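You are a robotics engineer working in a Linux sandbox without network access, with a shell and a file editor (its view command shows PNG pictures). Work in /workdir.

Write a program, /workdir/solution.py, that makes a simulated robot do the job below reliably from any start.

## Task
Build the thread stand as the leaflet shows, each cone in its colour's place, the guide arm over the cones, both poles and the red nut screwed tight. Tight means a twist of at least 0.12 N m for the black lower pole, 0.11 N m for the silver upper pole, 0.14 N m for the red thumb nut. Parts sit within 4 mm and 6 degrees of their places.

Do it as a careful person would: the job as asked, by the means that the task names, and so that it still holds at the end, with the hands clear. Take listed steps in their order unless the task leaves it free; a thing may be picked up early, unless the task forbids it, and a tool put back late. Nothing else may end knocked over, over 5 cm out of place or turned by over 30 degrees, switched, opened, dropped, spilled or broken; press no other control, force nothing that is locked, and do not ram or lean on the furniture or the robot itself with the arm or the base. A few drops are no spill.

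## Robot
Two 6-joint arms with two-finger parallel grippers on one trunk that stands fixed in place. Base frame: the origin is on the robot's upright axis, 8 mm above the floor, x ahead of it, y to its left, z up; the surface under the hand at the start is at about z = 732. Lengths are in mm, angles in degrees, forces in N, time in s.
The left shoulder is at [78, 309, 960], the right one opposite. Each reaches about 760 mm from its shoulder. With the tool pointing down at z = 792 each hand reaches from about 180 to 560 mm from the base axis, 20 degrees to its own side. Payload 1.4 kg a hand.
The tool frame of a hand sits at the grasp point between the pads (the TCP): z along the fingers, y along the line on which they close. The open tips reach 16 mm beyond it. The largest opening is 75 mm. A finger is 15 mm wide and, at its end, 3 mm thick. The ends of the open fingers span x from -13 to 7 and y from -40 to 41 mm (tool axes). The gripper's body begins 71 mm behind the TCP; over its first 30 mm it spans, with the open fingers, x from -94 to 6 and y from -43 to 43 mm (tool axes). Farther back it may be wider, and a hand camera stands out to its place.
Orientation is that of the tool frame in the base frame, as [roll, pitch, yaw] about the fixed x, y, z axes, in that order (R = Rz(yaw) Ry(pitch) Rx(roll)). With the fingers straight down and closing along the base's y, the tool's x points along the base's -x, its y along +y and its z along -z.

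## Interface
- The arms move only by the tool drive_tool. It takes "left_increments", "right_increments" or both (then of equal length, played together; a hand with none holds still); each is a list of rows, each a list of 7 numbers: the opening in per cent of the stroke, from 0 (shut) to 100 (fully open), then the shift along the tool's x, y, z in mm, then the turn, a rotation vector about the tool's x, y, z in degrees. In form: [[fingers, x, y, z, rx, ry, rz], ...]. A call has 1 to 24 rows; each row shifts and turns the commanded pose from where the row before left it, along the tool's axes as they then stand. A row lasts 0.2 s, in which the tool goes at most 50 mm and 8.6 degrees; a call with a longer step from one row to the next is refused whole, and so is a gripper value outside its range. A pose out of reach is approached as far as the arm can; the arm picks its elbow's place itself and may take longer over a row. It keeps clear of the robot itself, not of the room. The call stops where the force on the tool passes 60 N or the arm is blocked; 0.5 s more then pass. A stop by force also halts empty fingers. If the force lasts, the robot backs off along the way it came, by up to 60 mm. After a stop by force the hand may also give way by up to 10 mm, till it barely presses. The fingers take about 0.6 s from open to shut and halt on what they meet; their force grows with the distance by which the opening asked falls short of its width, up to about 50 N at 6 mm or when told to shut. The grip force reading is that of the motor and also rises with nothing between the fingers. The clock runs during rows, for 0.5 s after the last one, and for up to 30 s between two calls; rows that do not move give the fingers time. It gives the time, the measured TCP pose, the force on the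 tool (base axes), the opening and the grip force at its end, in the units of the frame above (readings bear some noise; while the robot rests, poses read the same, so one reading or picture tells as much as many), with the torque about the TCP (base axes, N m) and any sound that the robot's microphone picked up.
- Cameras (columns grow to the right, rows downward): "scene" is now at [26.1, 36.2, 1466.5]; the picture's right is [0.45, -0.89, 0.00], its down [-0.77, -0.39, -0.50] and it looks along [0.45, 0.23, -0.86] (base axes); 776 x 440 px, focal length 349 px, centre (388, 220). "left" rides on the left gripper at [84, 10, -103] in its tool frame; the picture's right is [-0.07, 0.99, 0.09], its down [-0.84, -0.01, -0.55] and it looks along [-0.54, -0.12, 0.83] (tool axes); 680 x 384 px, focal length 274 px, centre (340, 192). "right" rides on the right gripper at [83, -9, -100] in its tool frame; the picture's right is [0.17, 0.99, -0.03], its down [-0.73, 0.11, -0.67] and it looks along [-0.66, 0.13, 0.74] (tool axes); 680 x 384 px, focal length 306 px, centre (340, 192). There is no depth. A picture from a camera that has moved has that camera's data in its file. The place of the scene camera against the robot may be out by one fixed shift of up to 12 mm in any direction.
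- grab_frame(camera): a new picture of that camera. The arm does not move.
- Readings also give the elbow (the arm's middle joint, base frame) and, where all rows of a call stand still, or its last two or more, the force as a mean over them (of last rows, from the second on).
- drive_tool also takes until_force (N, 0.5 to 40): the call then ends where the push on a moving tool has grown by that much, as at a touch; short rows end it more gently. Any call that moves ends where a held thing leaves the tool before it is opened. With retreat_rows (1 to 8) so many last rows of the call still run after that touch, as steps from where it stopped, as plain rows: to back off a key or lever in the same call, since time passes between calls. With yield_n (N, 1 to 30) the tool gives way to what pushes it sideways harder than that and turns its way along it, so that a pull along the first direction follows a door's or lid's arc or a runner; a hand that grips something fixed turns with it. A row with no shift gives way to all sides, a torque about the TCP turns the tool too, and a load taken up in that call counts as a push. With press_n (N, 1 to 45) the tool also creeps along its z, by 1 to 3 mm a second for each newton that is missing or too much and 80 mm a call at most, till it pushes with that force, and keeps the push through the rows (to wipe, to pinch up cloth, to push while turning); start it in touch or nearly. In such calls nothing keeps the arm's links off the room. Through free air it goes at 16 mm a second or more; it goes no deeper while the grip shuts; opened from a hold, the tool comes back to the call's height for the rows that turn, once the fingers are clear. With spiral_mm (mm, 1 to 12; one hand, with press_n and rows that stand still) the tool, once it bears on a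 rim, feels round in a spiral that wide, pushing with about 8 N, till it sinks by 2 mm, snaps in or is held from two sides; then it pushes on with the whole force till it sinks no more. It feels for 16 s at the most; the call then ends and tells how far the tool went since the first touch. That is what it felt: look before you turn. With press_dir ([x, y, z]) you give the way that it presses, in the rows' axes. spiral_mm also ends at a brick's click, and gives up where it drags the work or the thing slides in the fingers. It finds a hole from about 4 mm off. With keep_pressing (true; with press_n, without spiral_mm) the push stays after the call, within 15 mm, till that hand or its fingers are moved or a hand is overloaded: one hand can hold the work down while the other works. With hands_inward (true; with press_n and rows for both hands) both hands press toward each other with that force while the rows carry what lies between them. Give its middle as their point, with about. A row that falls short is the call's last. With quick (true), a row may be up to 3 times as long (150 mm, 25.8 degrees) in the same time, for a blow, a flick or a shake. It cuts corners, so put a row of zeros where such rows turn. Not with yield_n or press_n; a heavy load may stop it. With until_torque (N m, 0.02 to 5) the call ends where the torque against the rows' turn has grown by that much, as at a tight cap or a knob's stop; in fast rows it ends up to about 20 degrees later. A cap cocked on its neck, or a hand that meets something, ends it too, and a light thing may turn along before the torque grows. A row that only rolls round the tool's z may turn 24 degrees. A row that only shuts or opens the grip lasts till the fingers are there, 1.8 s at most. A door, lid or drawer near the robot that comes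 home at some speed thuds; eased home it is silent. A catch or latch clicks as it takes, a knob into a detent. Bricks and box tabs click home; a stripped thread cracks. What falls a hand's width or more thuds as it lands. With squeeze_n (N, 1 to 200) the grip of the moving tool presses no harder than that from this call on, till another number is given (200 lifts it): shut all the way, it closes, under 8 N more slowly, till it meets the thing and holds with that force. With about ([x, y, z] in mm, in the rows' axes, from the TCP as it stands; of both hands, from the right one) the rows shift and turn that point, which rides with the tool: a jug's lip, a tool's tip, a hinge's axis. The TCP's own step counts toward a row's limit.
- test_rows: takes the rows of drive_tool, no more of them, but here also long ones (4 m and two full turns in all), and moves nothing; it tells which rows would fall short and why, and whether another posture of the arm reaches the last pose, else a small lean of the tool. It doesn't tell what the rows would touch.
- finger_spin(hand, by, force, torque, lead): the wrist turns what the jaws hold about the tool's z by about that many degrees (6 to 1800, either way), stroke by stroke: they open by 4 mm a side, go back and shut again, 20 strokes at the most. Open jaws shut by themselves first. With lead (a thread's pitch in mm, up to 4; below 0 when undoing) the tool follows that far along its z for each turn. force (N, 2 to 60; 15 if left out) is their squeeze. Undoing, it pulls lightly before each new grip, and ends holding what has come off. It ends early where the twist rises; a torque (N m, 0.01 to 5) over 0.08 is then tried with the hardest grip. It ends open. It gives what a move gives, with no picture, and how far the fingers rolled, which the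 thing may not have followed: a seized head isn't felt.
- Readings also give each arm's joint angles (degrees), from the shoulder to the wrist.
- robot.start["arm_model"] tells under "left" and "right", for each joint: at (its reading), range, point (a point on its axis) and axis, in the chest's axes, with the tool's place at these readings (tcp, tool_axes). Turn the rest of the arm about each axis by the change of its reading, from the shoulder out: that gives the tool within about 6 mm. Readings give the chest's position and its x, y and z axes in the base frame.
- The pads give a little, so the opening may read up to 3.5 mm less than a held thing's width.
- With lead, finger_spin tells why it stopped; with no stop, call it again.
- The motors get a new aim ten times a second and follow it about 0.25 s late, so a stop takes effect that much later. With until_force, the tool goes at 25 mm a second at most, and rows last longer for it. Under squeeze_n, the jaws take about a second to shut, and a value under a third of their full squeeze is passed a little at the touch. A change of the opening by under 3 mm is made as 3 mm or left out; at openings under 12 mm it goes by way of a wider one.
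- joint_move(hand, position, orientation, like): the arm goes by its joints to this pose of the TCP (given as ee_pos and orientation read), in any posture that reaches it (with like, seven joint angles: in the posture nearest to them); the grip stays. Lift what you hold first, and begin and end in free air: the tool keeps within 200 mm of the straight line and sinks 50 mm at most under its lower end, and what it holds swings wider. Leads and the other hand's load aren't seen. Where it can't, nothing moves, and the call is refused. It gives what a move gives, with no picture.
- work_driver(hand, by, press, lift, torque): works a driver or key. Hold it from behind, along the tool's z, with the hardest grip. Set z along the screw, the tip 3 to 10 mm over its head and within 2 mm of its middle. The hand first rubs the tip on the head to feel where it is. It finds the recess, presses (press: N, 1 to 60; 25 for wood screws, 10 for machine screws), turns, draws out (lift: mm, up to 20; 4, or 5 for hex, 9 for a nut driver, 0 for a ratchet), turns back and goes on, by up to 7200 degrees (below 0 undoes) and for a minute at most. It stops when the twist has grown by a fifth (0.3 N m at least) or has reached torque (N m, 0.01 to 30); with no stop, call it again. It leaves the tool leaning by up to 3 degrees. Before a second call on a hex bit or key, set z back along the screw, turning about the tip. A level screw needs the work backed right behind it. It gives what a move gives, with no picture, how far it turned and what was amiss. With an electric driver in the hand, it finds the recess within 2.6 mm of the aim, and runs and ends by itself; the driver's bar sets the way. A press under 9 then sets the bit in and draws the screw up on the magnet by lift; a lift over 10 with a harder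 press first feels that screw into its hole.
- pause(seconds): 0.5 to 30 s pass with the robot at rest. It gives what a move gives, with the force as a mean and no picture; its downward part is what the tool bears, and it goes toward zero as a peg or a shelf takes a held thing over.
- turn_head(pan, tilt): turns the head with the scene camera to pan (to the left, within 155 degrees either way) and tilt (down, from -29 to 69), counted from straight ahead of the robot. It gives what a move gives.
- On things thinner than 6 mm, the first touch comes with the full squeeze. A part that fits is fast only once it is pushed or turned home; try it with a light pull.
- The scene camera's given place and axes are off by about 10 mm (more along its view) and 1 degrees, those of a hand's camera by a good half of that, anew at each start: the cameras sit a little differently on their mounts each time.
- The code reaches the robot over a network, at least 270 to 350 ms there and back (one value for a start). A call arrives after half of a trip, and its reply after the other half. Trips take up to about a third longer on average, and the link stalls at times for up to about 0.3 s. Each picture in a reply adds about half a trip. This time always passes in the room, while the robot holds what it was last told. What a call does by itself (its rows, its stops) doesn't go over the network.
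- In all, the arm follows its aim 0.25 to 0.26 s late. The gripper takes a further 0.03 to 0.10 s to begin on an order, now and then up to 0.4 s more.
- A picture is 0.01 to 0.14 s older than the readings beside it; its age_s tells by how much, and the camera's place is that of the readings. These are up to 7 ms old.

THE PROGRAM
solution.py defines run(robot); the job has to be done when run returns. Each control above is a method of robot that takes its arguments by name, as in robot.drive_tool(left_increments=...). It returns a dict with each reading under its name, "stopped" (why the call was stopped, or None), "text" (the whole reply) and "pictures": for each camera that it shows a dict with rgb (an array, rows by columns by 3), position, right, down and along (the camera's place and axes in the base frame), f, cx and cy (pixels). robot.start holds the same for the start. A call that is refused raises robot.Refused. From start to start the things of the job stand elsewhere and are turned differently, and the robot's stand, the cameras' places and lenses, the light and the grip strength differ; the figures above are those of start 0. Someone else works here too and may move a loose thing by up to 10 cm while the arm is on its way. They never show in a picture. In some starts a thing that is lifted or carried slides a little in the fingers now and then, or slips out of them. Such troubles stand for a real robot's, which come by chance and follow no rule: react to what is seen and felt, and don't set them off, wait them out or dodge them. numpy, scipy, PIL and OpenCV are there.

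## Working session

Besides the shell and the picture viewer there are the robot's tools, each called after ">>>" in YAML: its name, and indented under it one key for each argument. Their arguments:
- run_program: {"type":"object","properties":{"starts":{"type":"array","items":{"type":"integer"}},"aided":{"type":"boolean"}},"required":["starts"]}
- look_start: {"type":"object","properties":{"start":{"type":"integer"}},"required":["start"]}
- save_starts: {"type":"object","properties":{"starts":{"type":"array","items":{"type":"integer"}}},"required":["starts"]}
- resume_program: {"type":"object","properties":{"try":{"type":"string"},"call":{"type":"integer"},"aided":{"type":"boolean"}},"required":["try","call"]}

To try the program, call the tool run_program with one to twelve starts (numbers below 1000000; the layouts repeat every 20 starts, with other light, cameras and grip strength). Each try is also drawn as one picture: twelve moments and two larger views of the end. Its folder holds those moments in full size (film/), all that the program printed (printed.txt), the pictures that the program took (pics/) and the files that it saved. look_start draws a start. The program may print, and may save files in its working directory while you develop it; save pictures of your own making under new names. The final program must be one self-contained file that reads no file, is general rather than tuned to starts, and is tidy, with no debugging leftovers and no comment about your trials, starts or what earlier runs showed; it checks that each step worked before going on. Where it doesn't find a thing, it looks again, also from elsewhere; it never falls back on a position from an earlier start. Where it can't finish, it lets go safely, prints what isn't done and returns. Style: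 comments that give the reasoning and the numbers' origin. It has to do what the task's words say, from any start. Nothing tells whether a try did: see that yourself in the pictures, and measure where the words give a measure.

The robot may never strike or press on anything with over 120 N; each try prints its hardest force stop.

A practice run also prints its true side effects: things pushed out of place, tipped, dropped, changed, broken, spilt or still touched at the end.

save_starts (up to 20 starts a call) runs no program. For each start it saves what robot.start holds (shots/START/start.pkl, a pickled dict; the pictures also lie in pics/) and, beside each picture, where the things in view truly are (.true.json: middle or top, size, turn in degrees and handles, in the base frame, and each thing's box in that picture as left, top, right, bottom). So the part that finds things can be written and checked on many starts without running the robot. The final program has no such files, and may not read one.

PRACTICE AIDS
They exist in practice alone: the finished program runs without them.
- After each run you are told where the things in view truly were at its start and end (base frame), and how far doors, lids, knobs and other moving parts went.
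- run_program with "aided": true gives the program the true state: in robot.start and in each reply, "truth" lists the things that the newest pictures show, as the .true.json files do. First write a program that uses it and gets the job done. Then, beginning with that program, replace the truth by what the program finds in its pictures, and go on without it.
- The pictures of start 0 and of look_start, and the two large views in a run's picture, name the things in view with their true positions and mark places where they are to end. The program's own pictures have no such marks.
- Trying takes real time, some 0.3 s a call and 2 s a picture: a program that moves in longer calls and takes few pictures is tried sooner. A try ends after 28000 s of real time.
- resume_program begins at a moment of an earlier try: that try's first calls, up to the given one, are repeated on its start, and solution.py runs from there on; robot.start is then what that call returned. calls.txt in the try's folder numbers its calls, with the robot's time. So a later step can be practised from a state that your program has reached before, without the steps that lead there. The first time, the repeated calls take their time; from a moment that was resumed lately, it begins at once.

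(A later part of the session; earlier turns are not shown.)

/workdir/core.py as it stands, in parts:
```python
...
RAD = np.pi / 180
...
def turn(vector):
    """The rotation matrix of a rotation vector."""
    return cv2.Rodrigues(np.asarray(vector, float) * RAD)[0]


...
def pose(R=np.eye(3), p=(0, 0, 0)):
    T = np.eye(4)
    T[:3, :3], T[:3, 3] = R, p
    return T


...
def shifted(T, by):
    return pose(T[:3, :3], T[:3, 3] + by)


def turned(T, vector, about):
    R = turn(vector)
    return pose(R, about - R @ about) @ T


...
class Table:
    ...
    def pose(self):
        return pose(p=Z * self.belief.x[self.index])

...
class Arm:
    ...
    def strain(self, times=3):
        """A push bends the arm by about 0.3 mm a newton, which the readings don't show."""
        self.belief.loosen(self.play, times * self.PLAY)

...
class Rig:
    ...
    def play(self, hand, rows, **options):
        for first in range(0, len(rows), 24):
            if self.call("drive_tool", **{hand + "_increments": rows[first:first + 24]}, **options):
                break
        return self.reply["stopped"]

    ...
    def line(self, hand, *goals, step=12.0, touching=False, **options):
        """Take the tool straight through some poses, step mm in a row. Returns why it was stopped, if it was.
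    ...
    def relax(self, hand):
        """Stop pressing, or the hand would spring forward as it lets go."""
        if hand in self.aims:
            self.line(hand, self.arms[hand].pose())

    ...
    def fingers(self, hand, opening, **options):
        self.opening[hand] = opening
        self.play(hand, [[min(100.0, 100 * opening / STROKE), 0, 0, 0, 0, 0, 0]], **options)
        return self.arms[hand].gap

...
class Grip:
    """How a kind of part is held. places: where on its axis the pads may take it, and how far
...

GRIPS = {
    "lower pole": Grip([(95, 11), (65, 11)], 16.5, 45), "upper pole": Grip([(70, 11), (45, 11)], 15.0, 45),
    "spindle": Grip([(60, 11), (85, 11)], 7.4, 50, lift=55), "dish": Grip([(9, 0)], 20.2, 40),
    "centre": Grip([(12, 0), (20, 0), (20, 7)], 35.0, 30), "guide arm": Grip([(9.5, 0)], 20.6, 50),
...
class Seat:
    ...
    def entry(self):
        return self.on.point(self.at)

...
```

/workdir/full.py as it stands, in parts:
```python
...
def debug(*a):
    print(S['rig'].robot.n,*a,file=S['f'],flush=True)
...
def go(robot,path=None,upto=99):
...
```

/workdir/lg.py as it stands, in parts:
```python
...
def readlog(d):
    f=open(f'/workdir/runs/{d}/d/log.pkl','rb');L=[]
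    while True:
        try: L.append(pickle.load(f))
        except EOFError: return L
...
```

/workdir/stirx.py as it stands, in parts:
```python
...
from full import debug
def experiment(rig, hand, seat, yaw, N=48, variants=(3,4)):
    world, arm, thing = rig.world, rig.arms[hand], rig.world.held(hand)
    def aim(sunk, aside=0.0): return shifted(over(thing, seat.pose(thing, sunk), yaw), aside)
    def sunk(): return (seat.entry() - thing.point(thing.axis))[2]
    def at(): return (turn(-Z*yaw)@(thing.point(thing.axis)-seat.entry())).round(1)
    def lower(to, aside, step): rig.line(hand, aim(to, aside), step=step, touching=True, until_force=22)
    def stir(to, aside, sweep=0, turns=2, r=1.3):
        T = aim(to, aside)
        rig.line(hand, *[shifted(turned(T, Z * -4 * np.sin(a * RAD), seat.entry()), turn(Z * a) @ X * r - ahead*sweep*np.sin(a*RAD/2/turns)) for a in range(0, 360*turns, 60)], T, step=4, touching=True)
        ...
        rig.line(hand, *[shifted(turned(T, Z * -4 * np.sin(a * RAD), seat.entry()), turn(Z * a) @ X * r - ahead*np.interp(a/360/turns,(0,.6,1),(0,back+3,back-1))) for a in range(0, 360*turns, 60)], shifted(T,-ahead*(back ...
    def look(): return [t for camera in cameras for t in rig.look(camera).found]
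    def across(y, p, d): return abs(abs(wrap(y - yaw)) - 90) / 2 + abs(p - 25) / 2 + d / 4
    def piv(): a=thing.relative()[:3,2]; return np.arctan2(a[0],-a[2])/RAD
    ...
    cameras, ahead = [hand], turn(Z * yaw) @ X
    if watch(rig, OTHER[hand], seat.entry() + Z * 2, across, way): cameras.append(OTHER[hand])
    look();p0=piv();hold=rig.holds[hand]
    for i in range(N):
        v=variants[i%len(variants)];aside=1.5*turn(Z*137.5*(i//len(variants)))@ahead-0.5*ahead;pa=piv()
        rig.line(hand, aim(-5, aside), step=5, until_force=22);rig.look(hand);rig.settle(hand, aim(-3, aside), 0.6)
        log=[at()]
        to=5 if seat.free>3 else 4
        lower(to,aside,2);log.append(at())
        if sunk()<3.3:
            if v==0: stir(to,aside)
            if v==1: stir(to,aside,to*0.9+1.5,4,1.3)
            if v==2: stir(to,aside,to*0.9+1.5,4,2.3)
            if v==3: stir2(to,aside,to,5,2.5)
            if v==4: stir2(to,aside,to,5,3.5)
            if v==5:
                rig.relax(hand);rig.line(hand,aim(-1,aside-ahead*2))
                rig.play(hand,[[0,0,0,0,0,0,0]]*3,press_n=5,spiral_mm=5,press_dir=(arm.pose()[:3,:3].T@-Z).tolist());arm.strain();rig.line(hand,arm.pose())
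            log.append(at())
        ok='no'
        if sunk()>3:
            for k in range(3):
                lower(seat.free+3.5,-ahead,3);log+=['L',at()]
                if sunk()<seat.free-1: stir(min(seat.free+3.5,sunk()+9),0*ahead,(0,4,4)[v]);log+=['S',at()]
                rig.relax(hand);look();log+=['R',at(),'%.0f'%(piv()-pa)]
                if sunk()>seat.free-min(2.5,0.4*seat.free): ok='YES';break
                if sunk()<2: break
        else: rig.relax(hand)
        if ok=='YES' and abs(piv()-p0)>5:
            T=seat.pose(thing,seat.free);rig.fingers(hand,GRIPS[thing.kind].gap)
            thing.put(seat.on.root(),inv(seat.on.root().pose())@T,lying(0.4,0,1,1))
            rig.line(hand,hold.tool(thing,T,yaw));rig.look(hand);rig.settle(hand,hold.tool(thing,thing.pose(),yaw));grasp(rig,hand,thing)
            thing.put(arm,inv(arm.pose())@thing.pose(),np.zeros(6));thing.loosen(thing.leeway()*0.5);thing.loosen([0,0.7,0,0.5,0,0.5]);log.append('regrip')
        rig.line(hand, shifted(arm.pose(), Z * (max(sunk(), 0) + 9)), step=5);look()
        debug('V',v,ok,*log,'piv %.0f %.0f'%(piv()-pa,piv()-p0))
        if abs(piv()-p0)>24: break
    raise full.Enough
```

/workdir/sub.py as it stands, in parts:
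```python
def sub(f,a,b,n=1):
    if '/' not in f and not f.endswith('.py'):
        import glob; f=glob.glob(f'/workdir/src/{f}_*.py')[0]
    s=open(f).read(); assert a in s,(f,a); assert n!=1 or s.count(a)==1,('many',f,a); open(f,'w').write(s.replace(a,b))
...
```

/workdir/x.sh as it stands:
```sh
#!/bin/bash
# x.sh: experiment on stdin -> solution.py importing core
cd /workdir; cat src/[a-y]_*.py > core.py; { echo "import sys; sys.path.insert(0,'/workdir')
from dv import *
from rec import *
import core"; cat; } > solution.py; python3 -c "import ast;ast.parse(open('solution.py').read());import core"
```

>>> resume_program:
  try: "019_start134"
  call: 267

```text
start 134: the program ran to its end; ended at 659 s after 107 calls; force stops 0; side effects: stand spindle0 is still touched; picture: runs/022_start134/film.png
truly, at the start (base frame, mm): steel spindle middle [463.0, -120.0, 802.0], turned 57.0 degrees; black cone dish middle [400.0, 579.0, 749.0], turned -41.0 degrees; white cone centre middle [359.0, 279.0, 755.0], turned -6.0 degrees; teal thread cone middle [523.0, 342.0, 794.0], turned 151.0 degrees; steel spindle middle [462.0, -169.0, 802.0], turned -26.0 degrees; black cone dish middle [543.0, 527.0, 749.0], turned -122.0 degrees; white cone centre middle [419.0, 303.0, 755.0], turned 40.0 degrees; cream thread cone middle [655.0, 365.0, 794.0], turned -108.0 degrees; steel spindle middle [460.0, -218.0, 802.0], turned 67.0 degrees; black cone dish middle [644.0, 472.0, 749.0], turned 171.0 degrees; white cone centre middle [667.0, 655.0, 755.0], turned 145.0 degrees; orange thread cone middle [371.0, 421.0, 794.0], turned -132.0 degrees; green guide arm middle [387.0, 95.0, 750.0], turned -78.0 degrees; pink thread eyelet middle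 [388.0, -48.0, 747.0], turned 61.0 degrees; pink thread eyelet middle [584.0, -29.0, 747.0], turned -73.0 degrees; pink thread eyelet middle [608.0, -309.0, 747.0], turned 32.0 degrees
truly, at the end (base frame, mm): steel spindle middle [165.0, 562.0, 1014.0], turned 158.0 degrees; black cone dish middle [400.0, 579.0, 749.0], turned -41.0 degrees; white cone centre middle [359.0, 279.0, 755.0], turned -6.0 degrees; teal thread cone middle [523.0, 342.0, 794.0], turned 151.0 degrees; steel spindle middle [462.0, -169.0, 802.0], turned -26.0 degrees; black cone dish middle [543.0, 527.0, 749.0], turned -122.0 degrees; white cone centre middle [419.0, 303.0, 755.0], turned 40.0 degrees; cream thread cone middle [655.0, 365.0, 794.0], turned -108.0 degrees; steel spindle middle [460.0, -218.0, 802.0], turned 67.0 degrees; black cone dish middle [644.0, 472.0, 749.0], turned 171.0 degrees; white cone centre middle [667.0, 655.0, 755.0], turned 145.0 degrees; orange thread cone middle [371.0, 421.0, 794.0], turned -132.0 degrees; green guide arm middle [387.0, 95.0, 750.0], turned -78.0 degrees; pink thread eyelet middle [388.0, -48.0, 747.0], turned 61.0 degrees; pink thread eyelet middle [608.0, -309.0, 747.0], turned 32.0 degrees; black lower pole middle [646.0, 178.0, 837.0], turned -140.0 degrees
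```

```bash
cd /workdir; grep " V " runs/022_start134/d/out.txt | tr -s ' ' | sed -e 's/\[ /[/g' | cut -c1-230
```

```text
289 V 1row [-0.1 -1. 43. ] [0.4 -0.6 43.2] [-0.6 -0.9 41.9] [-0.9 -0.6 38.8] [-1.1 -0.6 34.5] [-0.6 -0.6 34.2]
295 V 1row [0.3 0.2 39.9] [-1.2 -0.2 38.9] [-0.7 0.1 39.2] [-2.4 0.2 36.4] [-2.1 0.4 35.4] [-1.7 0.3 35.4]
301 V 1row [-0.2 0.6 40.7] [-0.2 0.7 40.5] [1.6 0.3 42.2] [0.2 0.3 39.8] [-0.6 0.3 37.3] [-0.5 -0.1 35.5]
307 V 1row [0.4 0.4 40.8] [0.1 0.5 40.5] [-0.6 0.3 39. ] [-0.2 0.2 38.9] [0.2 -0.1 37.8] [-0.7 0.4 35.6]
307 V q [0.01 -0.06 0.19 -0.13 -0.01 0.01] [-0.01 0.08 0.07 0.05 0.01 -0.01] [-0.02 0.04 0.01 -0.15 0.01 -0.01] [-0.03 0.05 0.23 -0.38 0.02 -0.02] [0.05 0. 0.44 -0.34 -0.04 0.03]
313 V 4rows [-0.3 1. 40.8] [-0.1 0.8 40.7] [-0.2 -0.4 40.1] [-1.9 0.4 37. ] [-2.1 0.2 35.4] [-1.9 0. 34.2]
319 V 4rows [-1.2 0.2 40.6] [-1.1 0.7 40.4] [0.6 0.2 41.9] [-1.5 0.4 38. ] [-1.7 0.5 36. ] [-2. 0.5 35.2]
325 V 4rows [-1.8 0.4 41.2] [-0.7 -0.2 42.3] [-0.8 0.1 42. ] [-2.4 -0.7 38.2] [-2.4 -0.9 35.8] [-2.5 0.1 35. ]
331 V 4rows [-1.4 0.5 39.8] [-0.9 0.7 40.1] [-2.6 0.5 37.7] [-3.9 1. 35.2] [-2.3 1.2 36.4] [-3.1 0.6 34. ]
331 V q [0.02 0.13 -0.31 0.18 -0.01 0.01] [-0.01 -0.12 0.67 -0.35 0.01 -0.01] [0.04 -0. 0.44 -0.24 0.05 -0.04] [0.02 0.05 -0.17 -0.18 -0.01 0.01] [-0.05 0.02 0.45 -0.37 -0.04 0.04]
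337 V 1row+still [-0. 1.2 42. ] [-2.2 1.5 39.4] [-3.4 1.2 37.3] [-3. 1. 36.8] [-3.7 0.6 34.2] [-3.6 0.7 33.9]
343 V 1row+still [-2.5 0.4 41.2] [-2.6 0.6 40.6] [-3. 0.6 39.9] [-2.9 0.1 39.4] [-2.7 0.3 38.8] [-2.9 0.3 34.4]
349 V 1row+still [-2.4 1. 40.3] [-0.7 1. 41.8] [-2.4 0.8 39.1] [-2.5 -0.5 38. ] [-2.7 0.5 37.4] [-2.4 0.7 34.4]
355 V 1row+still [-2.7 -0. 39.8] [-2.5 0.2 39.9] [-2.9 0.5 39. ] [-2.9 -0.2 37.6] [-2.7 0.1 36.9] [-2.4 -0.8 35.3]
355 V q [0.02 0.07 -0.15 0.09 -0.02 0.01] [0.04 -0.08 0.37 -0.28 -0.03 0.02] [-0.08 0.19 -0.11 0.01 0.06 -0.05] [0.03 0.11 -0.05 -0.06 -0.02 0.02] [-0.08 -0.04 0.58 -0.74 -0.02 0.01]
363 V zero [-2.4 -0.8 35.3] [-2.4 -0.8 35.3] [-2.4 -0.8 35.3] [-2.4 -0.8 35.3] [-2.4 -0.8 35.3] [-2.4 -0.8 35.3] [-2.4 -0.8 35.3] [-2.4 -0.8 35.3]
371 V 0.3 [-2.6 -0.3 34.8] [-2.3 -0.8 34.9] [-3.1 -0.4 33.8] [-3.1 -0.4 33.8] [-2.7 -0.2 32.7] [-2.7 -0.2 31.8] [-2.6 0. 30.9] [-2.6 0. 30.9]
```

```bash
cd /workdir; python3 - <<'E'
s=open('stirx.py').read()
s=s.replace("""    def look(): return""","""    def stir3(z, b, aside, turns, r):
        f=lambda v,a:np.interp(a/360/turns,np.linspace(0,1,len(v)),v)
        rig.line(hand, *[shifted(turned(aim(f(z,a),aside), Z * -4 * np.sin(a * RAD), seat.entry()), turn(Z * a) @ X * f(r,a) - ahead*f(b,a)) for a in range(0, 360*turns+1, 60)], step=4, touching=True)
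    def look(): return""")
s=s.replace("""        lower(to,aside,2);log.append(at())
        if sunk()<3.3:
""","""        if v==7: stir3((-2,0,1,2,5),(0,1,2,3,4),aside,5,(1,2,2.3,2.3,0))
        else: lower(to if v==2 else 4,aside,2)
        log.append(at())
        if sunk()<3.3 and v!=7:
            if v==6: stir3((0,0.5,1,2,5),(0,3,4,3,4),aside,5,(2.3,2.3,2.3,2.3,0))
""")
s=s.replace("N=48, variants=(3,4)","N=54, variants=(2,6,7)").replace("(0,4,4)[v]","4")
open('stirx.py','w').write(s)
E
./x.sh <<'E'
import full,stirx
core.insert=stirx.experiment
def run(robot): full.go(robot,'/workdir/runs/019_start134/d/ck_267.pkl')
E
```

```text
(no output)
```

>>> resume_program:
  try: "019_start134"
  call: 267

```text
start 134: the program ran to its end; ended at 1749 s after 849 calls; force stops 0; side effects: stand spindle0 is still touched; picture: runs/023_start134/film.png
truly, at the start (base frame, mm): steel spindle middle [463.0, -120.0, 802.0], turned 57.0 degrees; black cone dish middle [400.0, 579.0, 749.0], turned -41.0 degrees; white cone centre middle [359.0, 279.0, 755.0], turned -6.0 degrees; teal thread cone middle [523.0, 342.0, 794.0], turned 151.0 degrees; steel spindle middle [462.0, -169.0, 802.0], turned -26.0 degrees; black cone dish middle [543.0, 527.0, 749.0], turned -122.0 degrees; white cone centre middle [419.0, 303.0, 755.0], turned 40.0 degrees; cream thread cone middle [655.0, 365.0, 794.0], turned -108.0 degrees; steel spindle middle [460.0, -218.0, 802.0], turned 67.0 degrees; black cone dish middle [644.0, 472.0, 749.0], turned 171.0 degrees; white cone centre middle [667.0, 655.0, 755.0], turned 145.0 degrees; orange thread cone middle [371.0, 421.0, 794.0], turned -132.0 degrees; green guide arm middle [387.0, 95.0, 750.0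], turned -78.0 degrees; pink thread eyelet middle [388.0, -48.0, 747.0], turned 61.0 degrees; pink thread eyelet middle [584.0, -29.0, 747.0], turned -73.0 degrees; pink thread eyelet middle [608.0, -309.0, 747.0], turned 32.0 degrees
truly, at the end (base frame, mm): steel spindle middle [165.0, 562.0, 1019.0], turned 158.0 degrees; black cone dish middle [400.0, 579.0, 749.0], turned -41.0 degrees; white cone centre middle [359.0, 279.0, 755.0], turned -6.0 degrees; teal thread cone middle [523.0, 342.0, 794.0], turned 151.0 degrees; steel spindle middle [462.0, -169.0, 802.0], turned -26.0 degrees; black cone dish middle [543.0, 527.0, 749.0], turned -122.0 degrees; white cone centre middle [419.0, 303.0, 755.0], turned 40.0 degrees; cream thread cone middle [655.0, 365.0, 794.0], turned -108.0 degrees; steel spindle middle [460.0, -218.0, 802.0], turned 67.0 degrees; black cone dish middle [644.0, 472.0, 749.0], turned 171.0 degrees; white cone centre middle [667.0, 655.0, 755.0], turned 145.0 degrees; orange thread cone middle [371.0, 421.0, 794.0], turned -132.0 degrees; green guide arm middle [387.0, 95.0, 750.0], turned -78.0 degrees; pink thread eyelet middle [388.0, -48.0, 747.0], turned 61.0 degrees; pink thread eyelet middle [584.0, -29.0, 747.0], turned -73.0 degrees; pink thread eyelet middle [608.0, -309.0, 747.0], turned 32.0 degrees
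```

```bash
cd /workdir; grep " V " runs/023_start134/d/out.txt | sort -s -k3,3 | tr -s ' ' | sed -e 's/\[ /[/g' -e 's/\(YES\|no\) \[[^]]*\]/\1/' -e 's/ L \[[^]]*\] R \[[^]]*\]/ LR/' -e 's/^[0-9]* V //' | cut -c1-150
```

```text
2 no [5.7 0.1 0.5] [8.7 1.5 0.4] piv -11 -11
2 no [0.6 1.6 -0.7] [3.4 2.6 -0.6] piv -5 -6
2 YES [2.3 -1.3 0.1] [2. 1.1 -3.7] L [1.7 1.1 -14.5] S [2.1 1.1 -15.7] R [-3.9 0. -14.7] -5 regrip piv 10 -1
2 no [2.3 2.3 0. ] [4.1 2.3 0.4] piv -4 -9
2 no [-2.3 -0.6 -1.3] [2. 1.4 -1.4] piv -6 -15
2 YES [2.2 -1.2 -0.7] [2.1 0.6 -6.4] LR -0 piv -3 -3
2 no [0.2 1.1 -1. ] [3. 2.7 -0.8] piv -6 -6
2 no [-0.9 -0.4 -0.4] [3.6 -0.4 0.6] piv -4 -10
2 YES [2.9 0.3 -0.9] [2.9 1.1 -3.2] L [2.7 0.7 -14. ] S [2.9 0.4 -15.3] R [-1.5 -0.1 -17. ] -4 regrip piv 12 0
2 no [-2.6 -1.1 -0.1] [0.7 -1.1 0.5] piv -0 -0
2 no [0.4 -1.9 -1.2] [3.5 -1.6 -0.4] piv -0 -0
2 no [0.9 1.4 -0.2] [4.7 3.1 0.3] piv -3 -4
2 no [-2.9 -1.8 -1.7] [0.9 -1.8 -0.6] piv -4 -8
2 no [2.1 -0.4 -0.4] [4.2 0.9 -0.4] piv -4 -12
2 no [-1. 0.8 -0.2] [2. 1. 0.1] piv -0 -12
2 no [1.4 -0.1 -0.2] [4.8 -0.3 0.4] piv -0 -12
2 no [3.3 0. -0.8] [5.9 2. -0.9] piv -0 -13
2 no [-1.2 0.9 -0.9] [-0.1 1.4 0.1] piv -0 -14
6 YES [0.6 -0.5 -1.3] [-3.3 2.2 -5.7] LR -1 regrip piv 11 0
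6 no [-0.4 0.3 0.8] [-3. 1.2 -0.7] piv -4 -10
6 no [0.6 -1.6 -0.1] [1.6 -0.9 0.4] piv -4 -4
6 no [0.7 0.4 -1.2] [-1.5 3.4 -0.9] piv -0 -9
6 YES [-1.5 -0.2 -4.7] LR -4 regrip piv 14 -1
6 YES [1.6 -1.2 -0.9] [-1.7 0.1 -5.2] LR -3 regrip piv 3 0
6 no [-0.8 2.2 -0.9] [-0.4 1.5 -1.1] piv -1 -6
6 no [-2.4 -3.4 -1.1] [-1.9 -0.1 -1.3] piv -1 -12
6 YES [0.3 1.2 -1.2] [-1.2 1.3 -3.2] LR -0 piv -0 0
6 no [-1.2 0.1 -1.2] [-1.1 1. -2.4] piv -0 -0
6 YES [0.4 -2.5 -0.8] [-0.4 0.2 -3.6] LR -0 piv -0 -0
6 no [-0.2 0.7 -1.1] [-1.4 0.9 -3. ] piv -0 -4
6 no [-0.3 -1.1 -1.5] [-1.9 0.3 -2.9] piv 0 -8
6 no [2.1 -0.8 -1. ] [2.4 0.6 -0.2] piv -0 -12
6 no [-1.2 1.5 -1.3] [-0.7 3.6 -0.1] piv -0 -12
6 no [0.9 -0.6 -1. ] [0.4 0.2 -1. ] piv -1 -13
6 no [1.4 0.2 -2.3] [1.3 2.4 -0.9] piv -0 -13
6 no [0.8 0.3 -1.2] [-0.8 1.6 0.1] piv -2 -15
7 no [-0.1 0.4 -0.7] piv -1 -1
7 no [-0.6 3.9 -0.5] piv -1 -10
7 no [1.6 0.9 0.1] piv -1 -5
7 no [-0.7 2.8 -0.4] piv -0 -9
7 no [-1.6 1.9 -0.3] piv 1 -0
7 no [1.1 -0.6 -1.1] piv -0 0
7 no [-0.8 1.3 -1. ] piv -0 -7
7 no [-1.6 1. -3. ] piv -0 -12
7 no [0.6 0.1 -0.3] piv -0 0
7 YES [-1.6 0.5 -3.5] LR 0 piv -0 -0
7 no [0.3 -2. 0. ] piv -0 -0
7 no [0.9 4.8 -0.2] piv -0 -4
7 no [-1.6 0.8 0.6] piv 0 -7
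7 no [1.7 -1.1 -0.4] piv -0 -12
7 no [-0.5 1. -1.1] piv -0 -12
7 no [-0.3 -1. -0.7] piv -0 -13
7 no [2.5 0.9 -1.2] piv -0 -13
7 no [-1.5 1. -1.5] piv 0 -15
```

```bash
cd /workdir; python3 - <<'E'
s=open('stirx.py').read()
s=s.replace("def stir3(z, b, aside, turns, r):","def stir3(z, b, aside, turns, r, da=60):").replace("range(0, 360*turns+1, 60)","range(0, 360*turns+1, da)")
s=s.replace("else: lower(to if v==2 else 4,aside,2)","elif v!=5: lower(to if v==2 else 4,aside,2)")
s=s.replace("rig.relax(hand);rig.line(hand,aim(-1,aside-ahead*2))","rig.line(hand,aim(-1,aside-ahead*2))")
s=s.replace(".tolist());arm.strain();rig.line(hand,arm.pose())",".tolist());arm.strain();log+=[at(),[l for l in rig.reply['text'].split('\\n') if not l.startswith(('left','right','chest','head','t:'))][0][:90]]")
s=s.replace("            if v==6:","            if v==8: stir3((2,3,3,3,5),(1,5,8,6,4),aside,5,(2.5,2.5,2.5,2.5,0),20)\n            if v==6:")
s=s.replace("N=54, variants=(2,6,7)","N=32, variants=(5,8)")
open('stirx.py','w').write(s)
E
```

```text
(no output)
```

>>> resume_program:
  try: "019_start134"
  call: 267

```text
start 134: the program ran to its end; ended at 826 s after 155 calls; force stops 0; side effects: stand spindle0 is still touched; picture: runs/024_start134/film.png
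truly, at the start (base frame, mm): steel spindle middle [463.0, -120.0, 802.0], turned 57.0 degrees; black cone dish middle [400.0, 579.0, 749.0], turned -41.0 degrees; white cone centre middle [359.0, 279.0, 755.0], turned -6.0 degrees; teal thread cone middle [523.0, 342.0, 794.0], turned 151.0 degrees; steel spindle middle [462.0, -169.0, 802.0], turned -26.0 degrees; black cone dish middle [543.0, 527.0, 749.0], turned -122.0 degrees; white cone centre middle [419.0, 303.0, 755.0], turned 40.0 degrees; cream thread cone middle [655.0, 365.0, 794.0], turned -108.0 degrees; steel spindle middle [460.0, -218.0, 802.0], turned 67.0 degrees; black cone dish middle [644.0, 472.0, 749.0], turned 171.0 degrees; white cone centre middle [667.0, 655.0, 755.0], turned 145.0 degrees; orange thread cone middle [371.0, 421.0, 794.0], turned -132.0 degrees; green guide arm middle [387.0, 95.0, 750.0], turned -78.0 degrees; pink thread eyelet middle [388.0, -48.0, 747.0], turned 61.0 degrees; pink thread eyelet middle [584.0, -29.0, 747.0], turned -73.0 degrees; pink thread eyelet middle [608.0, -309.0, 747.0], turned 32.0 degrees
truly, at the end (base frame, mm): steel spindle middle [168.0, 558.0, 1022.0], turned 156.0 degrees; black cone dish middle [400.0, 579.0, 749.0], turned -41.0 degrees; white cone centre middle [359.0, 279.0, 755.0], turned -6.0 degrees; teal thread cone middle [523.0, 342.0, 794.0], turned 151.0 degrees; steel spindle middle [462.0, -169.0, 802.0], turned -26.0 degrees; black cone dish middle [543.0, 527.0, 749.0], turned -122.0 degrees; white cone centre middle [419.0, 303.0, 755.0], turned 40.0 degrees; cream thread cone middle [655.0, 365.0, 794.0], turned -108.0 degrees; steel spindle middle [460.0, -218.0, 802.0], turned 67.0 degrees; black cone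 dish middle [644.0, 472.0, 749.0], turned 171.0 degrees; white cone centre middle [667.0, 655.0, 755.0], turned 145.0 degrees; orange thread cone middle [371.0, 421.0, 794.0], turned -132.0 degrees; green guide arm middle [387.0, 95.0, 750.0], turned -78.0 degrees; pink thread eyelet middle [388.0, -48.0, 747.0], turned 61.0 degrees; pink thread eyelet middle [584.0, -29.0, 747.0], turned -73.0 degrees; pink thread eyelet middle [608.0, -309.0, 747.0], turned 32.0 degrees
```

```bash
cd /workdir; grep " V " runs/024_start134/d/out.txt | sort -s -k3,3 | tr -s ' ' | sed -e 's/\[ /[/g' -e 's/\(YES\|no\) \[[^]]*\]/\1/' -e 's/ L \[[^]]*\] R \[[^]]*\]/ LR/' -e 's/^[0-9]* V //' | cut -c1-190; tail -5 runs/024_start134/d/out.txt | cut -c1-200
```

```text
5 no [0.8 0.2 3.4] [7.3 -2.4 -3.2] the left tool went since the first touch: [-5.5, 0.4, -1.4] [7.3 -2.4 -3.2] L [14.7 -0.8 -8. ] S [14.2 -1.1 -7.6] R [2.5 -1.1 1.1] -18 piv -16 -16
5 YES [-1.3 1.3 3.2] [6.1 4.9 -23.7] the left tool went since the first touch: [-1.2, 1.5, -0.3] [6.1 4.9 -23.7] LR -4 piv 6 5
5 no [-0.9 -1.8 3.7] [6.7 1. -4.6] the left tool went since the first touch: [-0.8, 1.4, -0.4] [6.7 1. -4.6] L [13.2 0.9 -8.3] S [14.1 1.8 -8.2] R [8.9 10.4 -2.7] -12 L [1.9 8.2 -7.9] S [-1.
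5 no [0.2 0.8 2.5] [-1. -1.3 4.1] the left tool went since the first touch: [-0.6, -0.3, 3.8] [-1. -1.3 4.1] piv -3 -26
8 YES [1.4 0.6 -0.6] [-9.4 2.7 -9.3] LR 0 regrip piv 15 -1
8 no [0.7 0.2 1.1] [-0.7 0.8 0.6] piv -11 -6
8 no [-1.2 -1.7 -2.9] [-3. -5.4 -1.6] piv 0 -23
407 V 8 no [-0.8 -2.   2.3] [-1.2 -1.7 -2.9] [-3.  -5.4 -1.6] piv 0 -23
413   > the left tool went since the first touch: [-0.6, -0.3, 3.8]
416 refit spindle 4.1 mm 2.3 deg 0.52>0.82
416 V 5 no [0.2 0.8 2.5] [0.2 0.8 2.5] [-1.  -1.3  4.1] the left tool went since the first touch: [-0.6, -0.3, 3.8] [-1.  -1.3  4.1] piv -3 -26
422 == done end t=825 real 322 cpu 15
```

```bash
cd /workdir; cat lg.py | head -20; cat > p.py <<'E'
import sys;sys.path[:0]=['/workdir']
from lg import *
for s in (134,136,137,167,7,135,120,129):
    L=readlog(f'runs/019_start{s}');D={}
    for n,name,kw,r in L:
        if kw.get('squeeze_n',0)>6:
            h='left' if 'left_increments' in kw else 'right'
            D.setdefault((kw['squeeze_n'],h[0]),[]).append((r[h+'_finger_force']))
    print(s,*[f"{k[0]}{k[1]}:{np.median(v):.0f}" for k,v in sorted(D.items())])
E
python3 p.py
```

```text
from dv import *
import sys
def readlog(d):
    f=open(f'/workdir/runs/{d}/d/log.pkl','rb');L=[]
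    while True:
        try: L.append(pickle.load(f))
        except EOFError: return L
def follow(logs,h,lo=0,hi=1e9):
    C=None
    for n,name,kw,r in logs:
        if name=='start':
            if C is None: C=read_pose(r,h)
            continue
        if name=='grab_frame': continue
        rows=kw.get(h+'_increments',[])
        for row in rows: C=C@pose(turn(row[4:]),row[1:4])
        T=read_pose(r,h)
        if lo<=n<=hi and (rows or name=='pause'): print(n,name[:5],len(rows),'q',joints_for(h,T),'q-cmd',joints_for(h,T)-joints_for(h,C),'p-cmd',T[:3,3]-C[:3,3])
if __name__=='__main__':
    follow(sum([readlog(d) for d in sys.argv[1].split(',')],[]),sys.argv[2],*map(int,sys.argv[3:]))Traceback (most recent call last):
  File "/workdir/p.py", line 4, in <module>
    L=readlog(f'runs/019_start{s}');D={}
  File "/workdir/lg.py", line 4, in readlog
    f=open(f'/workdir/runs/{d}/d/log.pkl','rb');L=[]
FileNotFoundError: [Errno 2] No such file or directory: '/workdir/runs/runs/019_start134/d/log.pkl'
```

```bash
cd /workdir; sed -i "s#runs/019#019#" p.py; python3 p.py; awk '$1>745 && $1<965' runs/019_start136/d/out.txt | grep -v refit | cut -c1-150 | head -40
```

```text
134 40l:39 45l:45 50l:18
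136 25l:26 30l:27 30r:27 40l:30 45r:42 50l:20 50r:20 53r:55
137 25l:23 26l:24 30l:27 40l:37 45l:50 50l:23 53l:50
167 25l:21 25r:21 26l:26 30l:27 30r:28 40l:35 45l:40 50l:48 53l:56
7 25l:22 25r:22 26l:27 30l:26 30r:26 40l:35 45l:40 50l:48
135 25l:21 25r:21 26l:22 30l:26 30r:26 40l:33 45l:40 45r:37 50l:48 50r:54
120 25l:22 25r:23 26l:23 30l:27 30r:28 40l:37 45l:50 50l:33
129 25l:22 25r:22 26l:22 26r:23 30l:27 30r:27 40l:33 45l:42 45r:55 50l:47 50r:55
747  stroke 6 0.10 3.9 0.8507462686567164 None
753  stroke 7 0.21 3.8 0.8181818181818182 None
760  stroke 8 0.32 3.4 0.803030303030303 None
766  stroke 9 0.21 3.0 0.7794117647058824 None
772   > stopped in row 9 (right hand): the torque grew by the amount asked; the commanded pose is now the measured one
772  stroke 10 -0.21 3.1 0.8787878787878788 stopped in row 9 (right hand): the torque grew by the amount asked; the commanded pose is now the measured
780  stroke 11 0.17 2.9 0.9538461538461539 None
788  stroke 12 0.17 2.8 0.953125 None
796  stroke 13 0.19 2.6 0.9393939393939394 None
803  stroke 14 0.20 2.6 0.859375 None
809  stroke 15 0.23 2.3 0.890625 None
816  stroke 16 0.23 2.0 0.9242424242424242 None
823  stroke 17 0.17 1.7 0.8787878787878788 None
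831  stroke 18 0.17 1.3 0.859375 None
838  stroke 19 0.24 1.0 0.9242424242424242 None
845  stroke 20 0.15 0.9 0.921875 None
854  stroke 21 0.15 0.2 0.9375 None
866  stroke 22 0.25 -0.3 0.9230769230769231 None
873  stroke 23 0.38 -0.3 0.9545454545454546 None
881  stroke 24 0.24 -0.4 0.9230769230769231 None
888  stroke 25 0.18 -0.3 0.9848484848484849 None
902  final [ 0.02  0.08  0.12 -0.02  0.05  0.06 -0.02  0.01] -0.289964327249697 0.16851972338546506
908   > stopped in row 12 (right hand): the torque grew by the amount asked; the commanded pose is now the measured one
908  stroke 27 -0.18 -0.3 0.8769230769230769 stopped in row 12 (right hand): the torque grew by the amount asked; the commanded pose is now the measur
923  final [-0.03  0.1   0.14  0.06  0.1   0.17  0.09  0.06] -0.2563457134921574 0.16851972338546506
930   > stopped in row 3 (right hand): the torque grew by the amount asked; the commanded pose is now the measured one
930  stroke 29 -0.06 -0.3 0.9047619047619048 stopped in row 3 (right hand): the torque grew by the amount asked; the commanded pose is now the measure
944  final [ 0.06  0.19  0.12 -0.04  0.05  0.07  0.03  0.01] -0.24774317246116162 0.16851972338546506
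950  stroke 31 0.20 -0.3 0.9384615384615385 None
956   > stopped in row 3 (right hand): the torque grew by the amount asked; the commanded pose is now the measured one
956  stroke 32 -0.22 -0.4 0.953125 stopped in row 3 (right hand): the torque grew by the amount asked; the commanded pose is now the measured one
961 !! Trying again: the upper pole doesn't get tight
964 strokes (Hold(hand='right', height=45, bite=11, pitch=66, side=None), np.float64(87.16629615953397), np.float64(-32.83370384046603))
```

```bash
cd /workdir; cat > p.py <<'E'
import sys;sys.path[:0]=['/workdir']
from lg import *
for s in (134,136,137,167,7,135,120,129):
    L=readlog(f'019_start{s}');c=0
    for i,(n,name,kw,r) in enumerate(L):
        if kw.get('squeeze_n',0)==50:
            h='left' if 'left_increments' in kw else 'right';c+=1
            if c<3: print(s,n,[(x[3][h+'_finger_force'],x[3][h+'_finger_gap']) for x in L[i-1:i+14] if x[1]=='drive_tool'][:7])
L=readlog('019_start136');h='right'
print([(n,r[h+'_finger_force'],r[h+'_finger_gap']) for n,name,kw,r in L if name=='drive_tool' and 888<n<924])
E
python3 p.py
```

```text
134 280 [(18.2, 7.2), (18.5, 7.2), (18.8, 7.2), (18.2, 7.2), (18.4, 6.8), (18.6, 6.8), (18.4, 6.8)]
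136 248 [(19.7, 6.5), (19.9, 6.5), (20.4, 6.5), (19.5, 6.5), (20.3, 6.5), (20.1, 6.5), (20.4, 6.5)]
136 287 [(17.9, 6.5), (18.1, 6.5), (17.9, 6.5), (18.5, 6.5), (17.6, 6.5), (18.3, 6.5), (17.8, 6.5)]
137 256 [(26.0, 6.5), (25.6, 6.5), (26.0, 6.5), (26.2, 6.5), (25.8, 6.5), (25.8, 6.5), (26.0, 6.5)]
137 284 [(19.9, 6.5), (19.9, 6.5), (20.4, 6.5), (20.1, 6.5), (19.8, 6.5), (20.4, 6.5), (19.7, 6.5)]
167 227 [(27.9, 6.8), (50.0, 6.5), (50.3, 6.5), (51.3, 6.5), (50.6, 6.5), (50.6, 6.5), (50.5, 6.5)]
167 281 [(25.4, 7.0), (49.7, 6.5), (49.9, 6.5), (49.9, 6.5), (49.7, 6.5), (49.4, 6.5), (49.8, 6.5)]
7 201 [(47.4, 6.6), (47.4, 6.6), (46.9, 6.6), (46.7, 6.6), (46.9, 6.6), (46.4, 6.6), (47.1, 6.6)]
7 242 [(22.2, 7.0), (49.1, 6.6), (49.1, 6.6), (49.2, 6.6), (48.7, 6.6), (49.5, 6.6), (49.1, 6.6)]
135 228 [(42.9, 6.8), (54.2, 6.8), (54.6, 6.8), (54.2, 6.8), (54.2, 6.8), (54.1, 6.8), (54.8, 6.8)]
135 273 [(7.3, 7.3), (47.7, 6.8), (47.0, 6.8), (47.4, 6.8), (47.2, 6.8), (47.4, 6.8), (47.2, 6.8)]
120 223 [(42.8, 6.7), (42.9, 6.7), (43.0, 6.4), (42.8, 6.4), (42.9, 6.4), (42.6, 6.4), (43.1, 6.4)]
120 254 [(22.3, 6.7), (22.5, 6.7), (22.5, 6.7), (22.2, 6.7), (22.7, 6.7), (22.5, 6.7), (22.4, 6.7)]
129 498 [(6.9, 7.2), (49.7, 6.5), (49.8, 6.5), (49.3, 6.5), (49.8, 6.5), (49.0, 6.5), (49.2, 6.5)]
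129 572 [(28.1, 6.5), (55.8, 6.5), (55.0, 6.5), (55.2, 6.5), (55.0, 6.5), (54.9, 6.5), (54.6, 6.5)]
[(889, 0.2, 27.7), (890, 0.1, 27.7), (892, 0.0, 27.7), (893, 0.0, 27.7), (894, 43.0, 13.9), (895, 43.1, 14.0), (896, 42.4, 13.9), (897, 43.1, 13.9), (898, 42.0, 13.8), (899, 42.2, 13.8), (900, 40.9, 13.7), (901, 41.1, 13.5), (902, 40.0, 13.4), (903, 0.1, 28.3), (904, 0.1, 28.3), (906, 0.0, 28.3), (907, 55.1, 13.8), (908, 54.8, 12.9), (909, 0.0, 27.9), (910, 0.0, 27.9), (912, 0.0, 27.9), (913, 0.0, 27.9), (914, 0.2, 27.9), (915, 55.0, 13.9), (916, 55.1, 13.9), (917, 54.8, 13.9), (918, 55.3, 13.9), (919, 54.6, 13.8), (920, 54.6, 13.9), (921, 55.1, 13.8), (922, 55.1, 13.7), (923, 55.0, 13.7)]
```

```bash
cd /workdir; cat sub.py; python3 - <<'E'
from sub import *
sub('h','''Grip([(95, 11), (65, 11)], 16.5, 45), "upper pole": Grip([(70, 11), (45, 11)], 15.0, 45),
    "spindle": Grip([(60, 11), (85, 11)], 7.4, 50, lift=55)''','''Grip([(95, 11), (65, 11)], 16.5, HARD), "upper pole": Grip([(70, 11), (45, 11)], 15.0, HARD),
    "spindle": Grip([(60, 11), (85, 11)], 7.4, HARD, lift=55)''')
sub('h','GRIPS = {','HARD = 200      # as a squeeze: no limit, which gives about 50 N\nGRIPS = {')
s=open('stirx.py').read()
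s=s.replace("N=32, variants=(5,8)","N=64, variants=(0,2,4,6)")
s=s.replace("'piv %.0f %.0f'%(piv()-pa,piv()-p0)","'piv %.0f %.0f'%(piv()-pa,piv()-p0),rig.reply[hand+'_finger_force']")
open('stirx.py','w').write(s)
E
./x.sh <<'E'
import full,stirx
core.insert=stirx.experiment
def run(robot): full.go(robot,'/workdir/runs/019_start134/d/ck_267.pkl')
E
```

```text
def sub(f,a,b,n=1):
    if '/' not in f and not f.endswith('.py'):
        import glob; f=glob.glob(f'/workdir/src/{f}_*.py')[0]
    s=open(f).read(); assert a in s,(f,a); assert n!=1 or s.count(a)==1,('many',f,a); open(f,'w').write(s.replace(a,b))
def cut(f,a,b,new):
    "replace from marker a up to (not including) marker b (None: end)"
    if '/' not in f and not f.endswith('.py'):
        import glob; f=glob.glob(f'/workdir/src/{f}_*.py')[0]
    s=open(f).read(); i=s.index(a); j=len(s) if b is None else s.index(b,i+1); open(f,'w').write(s[:i]+new+s[j:])
```

>>> resume_program:
  try: "019_start134"
  call: 267

```text
start 134: the program ran to its end; ended at 2051 s after 1078 calls; force stops 0; side effects: stand spindle0 is still touched; picture: runs/025_start134/film.png
truly, at the start (base frame, mm): steel spindle middle [463.0, -120.0, 802.0], turned 57.0 degrees; black cone dish middle [400.0, 579.0, 749.0], turned -41.0 degrees; white cone centre middle [359.0, 279.0, 755.0], turned -6.0 degrees; teal thread cone middle [523.0, 342.0, 794.0], turned 151.0 degrees; steel spindle middle [462.0, -169.0, 802.0], turned -26.0 degrees; black cone dish middle [543.0, 527.0, 749.0], turned -122.0 degrees; white cone centre middle [419.0, 303.0, 755.0], turned 40.0 degrees; cream thread cone middle [655.0, 365.0, 794.0], turned -108.0 degrees; steel spindle middle [460.0, -218.0, 802.0], turned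 67.0 degrees; black cone dish middle [644.0, 472.0, 749.0], turned 171.0 degrees; white cone centre middle [667.0, 655.0, 755.0], turned 145.0 degrees; orange thread cone middle [371.0, 421.0, 794.0], turned -132.0 degrees; green guide arm middle [387.0, 95.0, 750.0], turned -78.0 degrees; pink thread eyelet middle [388.0, -48.0, 747.0], turned 61.0 degrees; pink thread eyelet middle [584.0, -29.0, 747.0], turned -73.0 degrees; pink thread eyelet middle [608.0, -309.0, 747.0], turned 32.0 degrees
truly, at the end (base frame, mm): steel spindle middle [164.0, 562.0, 1018.0], turned 161.0 degrees; black cone dish middle [400.0, 579.0, 749.0], turned -41.0 degrees; white cone centre middle [359.0, 279.0, 755.0], turned -6.0 degrees; teal thread cone middle [523.0, 342.0, 794.0], turned 151.0 degrees; steel spindle middle [462.0, -169.0, 802.0], turned -26.0 degrees; black cone dish middle [543.0, 527.0, 749.0], turned -122.0 degrees; white cone centre middle [419.0, 303.0, 755.0], turned 40.0 degrees; cream thread cone middle [655.0, 365.0, 794.0], turned -108.0 degrees; steel spindle middle [460.0, -218.0, 802.0], turned 67.0 degrees; black cone dish middle [644.0, 472.0, 749.0], turned 171.0 degrees; white cone centre middle [667.0, 655.0, 755.0], turned 145.0 degrees; orange thread cone middle [371.0, 421.0, 794.0], turned -132.0 degrees; green guide arm middle [387.0, 95.0, 750.0], turned -78.0 degrees; pink thread eyelet middle [388.0, -48.0, 747.0], turned 61.0 degrees; pink thread eyelet middle [584.0, -29.0, 747.0], turned -73.0 degrees; pink thread eyelet middle [608.0, -309.0, 747.0], turned 32.0 degrees
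```

```bash
cd /workdir; grep " V " runs/025_start134/d/out.txt | sort -s -k3,3 | tr -s ' ' | sed -e 's/\[ /[/g' -e 's/\(YES\|no\) \[[^]]*\]/\1/' -e 's/ L \[[^]]*\] R \[[^]]*\]/ LR/' -e 's/^[0-9]* V //' | cut -c1-130
```

```text
0 no [2.7 -0.2 0.3] [4.9 0.4 0.9] piv -4 -4 18.7
0 YES [0. 0.2 -1. ] [0.1 1.1 -4.8] LR -4 regrip piv 5 -1 33.4
0 no [2.4 -2. 0.1] [3.9 -2.5 0.1] piv -2 -7 9.0
0 no [2.8 1.4 -1. ] [7.4 1.4 -0.7] piv -5 -11 28.4
0 YES [-1. 1.1 -3. ] [-0.9 1. -4.9] LR -0 regrip piv 15 1 36.2
0 no [2.4 -1.1 -0.4] [5.1 -0.1 0.1] piv -0 -2 36.4
0 no [-0. 1.6 -0.9] [2.4 2.7 -0.5] piv -1 -7 36.4
0 no [-2. -0.7 -0.8] [2.6 0.4 -2. ] piv -2 -9 36.3
0 no [1.9 1.1 -1. ] [5.2 1.7 -0.6] piv -5 -14 36.9
0 no [-1.2 1.1 -1.2] [3.6 1.2 -1.2] piv -8 -6 18.6
0 no [0.2 -1.5 -1. ] [3.4 -2.2 -0.8] piv 0 -2 32.8
0 no [2.1 2. -0.4] [3.3 1.8 -0.2] piv -0 -7 33.1
0 YES [-1.7 -1.5 -1.4] [-0.5 -0.1 -3.8] LR -0 regrip piv 13 1 18.6
0 no [1.8 0.1 0. ] [8.2 0.3 0.2] piv -5 -6 18.2
0 YES [-0.7 0.7 -0.9] [0.2 0.4 -5.5] LR 0 piv -0 1 32.0
0 YES [-0.9 -1.3 -4. ] LR -0 regrip piv 12 2 18.3
2 YES [1.7 0.4 -1. ] [1.2 1.7 -4.7] L [2.2 0.5 -12.3] S [3. 0.1 -12.9] R [-3.4 0.1 -10.1] -6 L [3.7 1.1 -13.2] S [0.9 0.4 -16.8] R
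2 no [0.1 1.7 -0.9] [2.8 4.2 -0.2] piv -5 -6 32.3
2 YES [1.5 -1.3 -1.1] [0.5 1.5 -3. ] LR -3 regrip piv 7 1 28.3
2 no [-0.1 0.9 -0.6] [2.4 1.3 -0.2] piv 0 -10 29.5
2 no [-1.3 -0.3 -1.2] [0.6 -1.2 -0. ] piv 0 1 36.1
2 no [0.9 -1.3 -1.4] [4.8 -0.6 -0.9] piv -0 -2 36.7
2 no [-0. 0.2 -0.1] [3.1 1.8 0.4] piv -0 -7 36.3
2 no [-0.8 -0.8 -1.2] [1.8 -1.8 -0.2] piv 0 -9 36.4
2 YES [2.8 1. -2.6] [1.3 1.5 -5.1] LR 0 regrip piv 16 2 18.5
2 no [0.4 0.4 -0.7] [0.8 2.9 -0.2] piv -6 -12 17.9
2 YES [0.6 -1.7 -1.9] [-0.1 1.2 -6.7] LR -0 piv -0 -2 33.0
2 no [0.9 0.6 -0.9] [5.1 2.4 -0. ] piv -3 -9 33.7
2 YES [-1. -1. -1.7] [-2.5 0.4 -5.2] LR -2 piv -2 -1 17.9
2 YES [4. -0.8 -1.6] [1.1 1.2 -4.6] LR -4 regrip piv 6 0 31.7
2 no [1.7 1.4 -1.7] [4.3 2.2 -0.8] piv -7 -7 32.5
2 no [0.2 -2. -2.3] [4. -1.8 -1.8] piv -6 -5 18.8
4 no [2.1 -0.4 -0.6] [1.6 -0.6 -0.2] piv -7 -6 16.5
4 YES [-2.7 1.5 -1.9] [-7.1 2.5 -5.1] LR 0 regrip piv 6 0 9.4
4 no [-0.5 -1.6 -0.3] [0.4 -0.7 0.2] piv -6 -5 29.1
4 no [2. 0.6 -0.7] [2.3 5.5 -0.3] piv -4 -14 28.8
4 no [-1.2 0. -0.4] [0.1 2.5 -0.6] piv -2 -0 36.0
4 no [1.5 -0.5 -0.6] [1.5 -0.5 0.4] piv -0 -2 35.9
4 no [0.8 1.9 -1. ] [-1.1 1.7 -0.7] piv -0 -7 36.3
4 no [-1.6 -1.3 -0.7] [-0.9 -1.6 -0.3] piv 0 -9 36.2
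4 YES [2.6 0.7 -0.3] [-3.7 1.7 -5.4] LR -0 piv -1 2 17.9
4 YES [-1.1 0.4 -2.8] [-4.6 0.1 -3.3] LR -0 regrip piv 12 0 33.2
4 no [0.4 -1.5 -1.5] [2.4 -0.2 -0.5] piv -4 -6 33.7
4 no [1.3 2.3 -1.4] [1.4 2. -0.8] piv -2 -11 33.3
4 YES [-1. -1. -1.] [-6.1 0.9 -6.4] LR -0 piv 0 -1 17.8
4 YES [0.1 -0.5 -0.9] [-2.1 0.7 -4.9] LR 0 piv 0 1 32.6
4 no [0.2 2.3 -1.4] [1.4 4.1 -0.2] piv -4 -10 32.4
4 YES [-0.4 -1.2 0.2] [-3.6 0.2 -3.1] LR -2 regrip piv 6 1 32.9
6 no [3.5 0.7 0. ] [1.6 1.8 0.2] piv -0 -6 16.3
6 YES [0.5 1.3 -0. ] [-4.2 1.5 -5.6] LR -2 piv -4 -4 9.4
6 no [0.4 -1.2 -1.1] [0.1 -0.5 -0.4] piv -0 -6 28.8
6 no [1.1 1.5 -1. ] [-0.3 2.5 -0.3] piv -0 -14 28.8
6 no [-2.6 -2. -1.5] [-3.3 -1.1 -0.8] piv -1 -1 35.9
6 no [0.8 -0.5 -1.4] [2.4 -0.3 -0.3] piv -4 -6 35.9
6 no [-0.7 2.4 -0.9] [-1.2 1.5 -0.8] piv -0 -7 36.3
6 no [-0.4 -1. -1.2] [-2.6 0.1 0.3] piv -0 -9 36.4
6 YES [1. 0.5 -0.3] [1.1 0.9 -3.1] LR 0 piv 0 2 18.7
6 YES [-0.1 0.2 -1.5] [-0.7 1.3 -4.1] LR -0 piv -2 -2 33.2
6 no [0.1 -2. -1.6] [0.7 -0.8 -0.5] piv -1 -6 33.2
6 no [0.9 1.7 -1.5] [1. 2.9 -0.9] piv -0 -12 33.4
6 YES [-0.5 -0.6 -1.5] [-2.7 2. -3.3] LR -0 piv -0 -1 17.8
6 no [0.8 0.6 -0. ] [-1.7 1.1 -1.6] piv 0 1 32.1
6 no [-1.8 1.7 -0.8] [-1.2 1.4 -0.2] piv -0 -11 32.5
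6 no [-1.3 -1.4 -3.2] [-1. -2. -2.4] piv 0 1 32.6
```

```bash
cd /workdir; ./x.sh <<'E'
import full
from full import debug
def g(rig,hand,thing):
    def f(o,s):
        rig.fingers(hand,o,squeeze_n=s);return '%s/%s:%.0f,%.1f'%(o,s,rig.reply[hand+'_finger_force'],rig.reply[hand+'_finger_gap'])
    def w():
        rig.play(hand,[[100*rig.opening[hand]/75,0,0,0,0,0,0]]*4);return 'w:%.0f,%.1f'%(rig.reply[hand+'_finger_force'],rig.reply[hand+'_finger_gap'])
    for seq in ([(0,200)],[(0,50)],[(0,6),(0,200)],[(0,6),(0,200),(4,200),(0,200)],[(0,6),(12,200),(0,200)],[(0,6),(0,25),(0,200)],[(12,200),(0,200)],[(0,9),(0,200)],[(0,6),(1,200),(0,200)]):
        for rep in range(3):
            debug('V',*[f(*a) for a in seq],w());f(25,200)
    raise full.Enough
core.grasp=g
def run(robot): full.go(robot,'/workdir/runs/019_start134/d/ck_267.pkl')
E
```

```text
(no output)
```

>>> resume_program:
  try: "019_start134"
  call: 267

```text
start 134: the program ran to its end; ended at 709 s after 134 calls; force stops 0; side effects: none; picture: runs/026_start134/film.png
truly, at the start (base frame, mm): steel spindle middle [463.0, -120.0, 802.0], turned 57.0 degrees; black cone dish middle [400.0, 579.0, 749.0], turned -41.0 degrees; white cone centre middle [359.0, 279.0, 755.0], turned -6.0 degrees; teal thread cone middle [523.0, 342.0, 794.0], turned 151.0 degrees; steel spindle middle [462.0, -169.0, 802.0], turned -26.0 degrees; black cone dish middle [543.0, 527.0, 749.0], turned -122.0 degrees; white cone centre middle [419.0, 303.0, 755.0], turned 40.0 degrees; cream thread cone middle [655.0, 365.0, 794.0], turned -108.0 degrees; steel spindle middle [460.0, -218.0, 802.0], turned 67.0 degrees; black cone dish middle [644.0, 472.0, 749.0], turned 171.0 degrees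; white cone centre middle [667.0, 655.0, 755.0], turned 145.0 degrees; orange thread cone middle [371.0, 421.0, 794.0], turned -132.0 degrees; green guide arm middle [387.0, 95.0, 750.0], turned -78.0 degrees; pink thread eyelet middle [388.0, -48.0, 747.0], turned 61.0 degrees; pink thread eyelet middle [584.0, -29.0, 747.0], turned -73.0 degrees; pink thread eyelet middle [608.0, -309.0, 747.0], turned 32.0 degrees
truly, at the end (base frame, mm): steel spindle middle [463.0, -120.0, 802.0], turned 53.0 degrees; black cone dish middle [400.0, 579.0, 749.0], turned -41.0 degrees; white cone centre middle [359.0, 279.0, 755.0], turned -6.0 degrees; teal thread cone middle [523.0, 342.0, 794.0], turned 151.0 degrees; steel spindle middle [462.0, -169.0, 802.0], turned -26.0 degrees; black cone dish middle [543.0, 527.0, 749.0], turned -122.0 degrees; white cone centre middle [419.0, 303.0, 755.0], turned 40.0 degrees; cream thread cone middle [655.0, 365.0, 794.0], turned -108.0 degrees; steel spindle middle [460.0, -218.0, 802.0], turned 67.0 degrees; black cone dish middle [644.0, 472.0, 749.0], turned 171.0 degrees; white cone centre middle [667.0, 655.0, 755.0], turned 145.0 degrees; orange thread cone middle [371.0, 421.0, 794.0], turned -132.0 degrees; green guide arm middle [387.0, 95.0, 750.0], turned -78.0 degrees; pink thread eyelet middle [388.0, -48.0, 747.0], turned 61.0 degrees; pink thread eyelet middle [584.0, -29.0, 747.0], turned -73.0 degrees; pink thread eyelet middle [608.0, -309.0, 747.0], turned 32.0 degrees
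```

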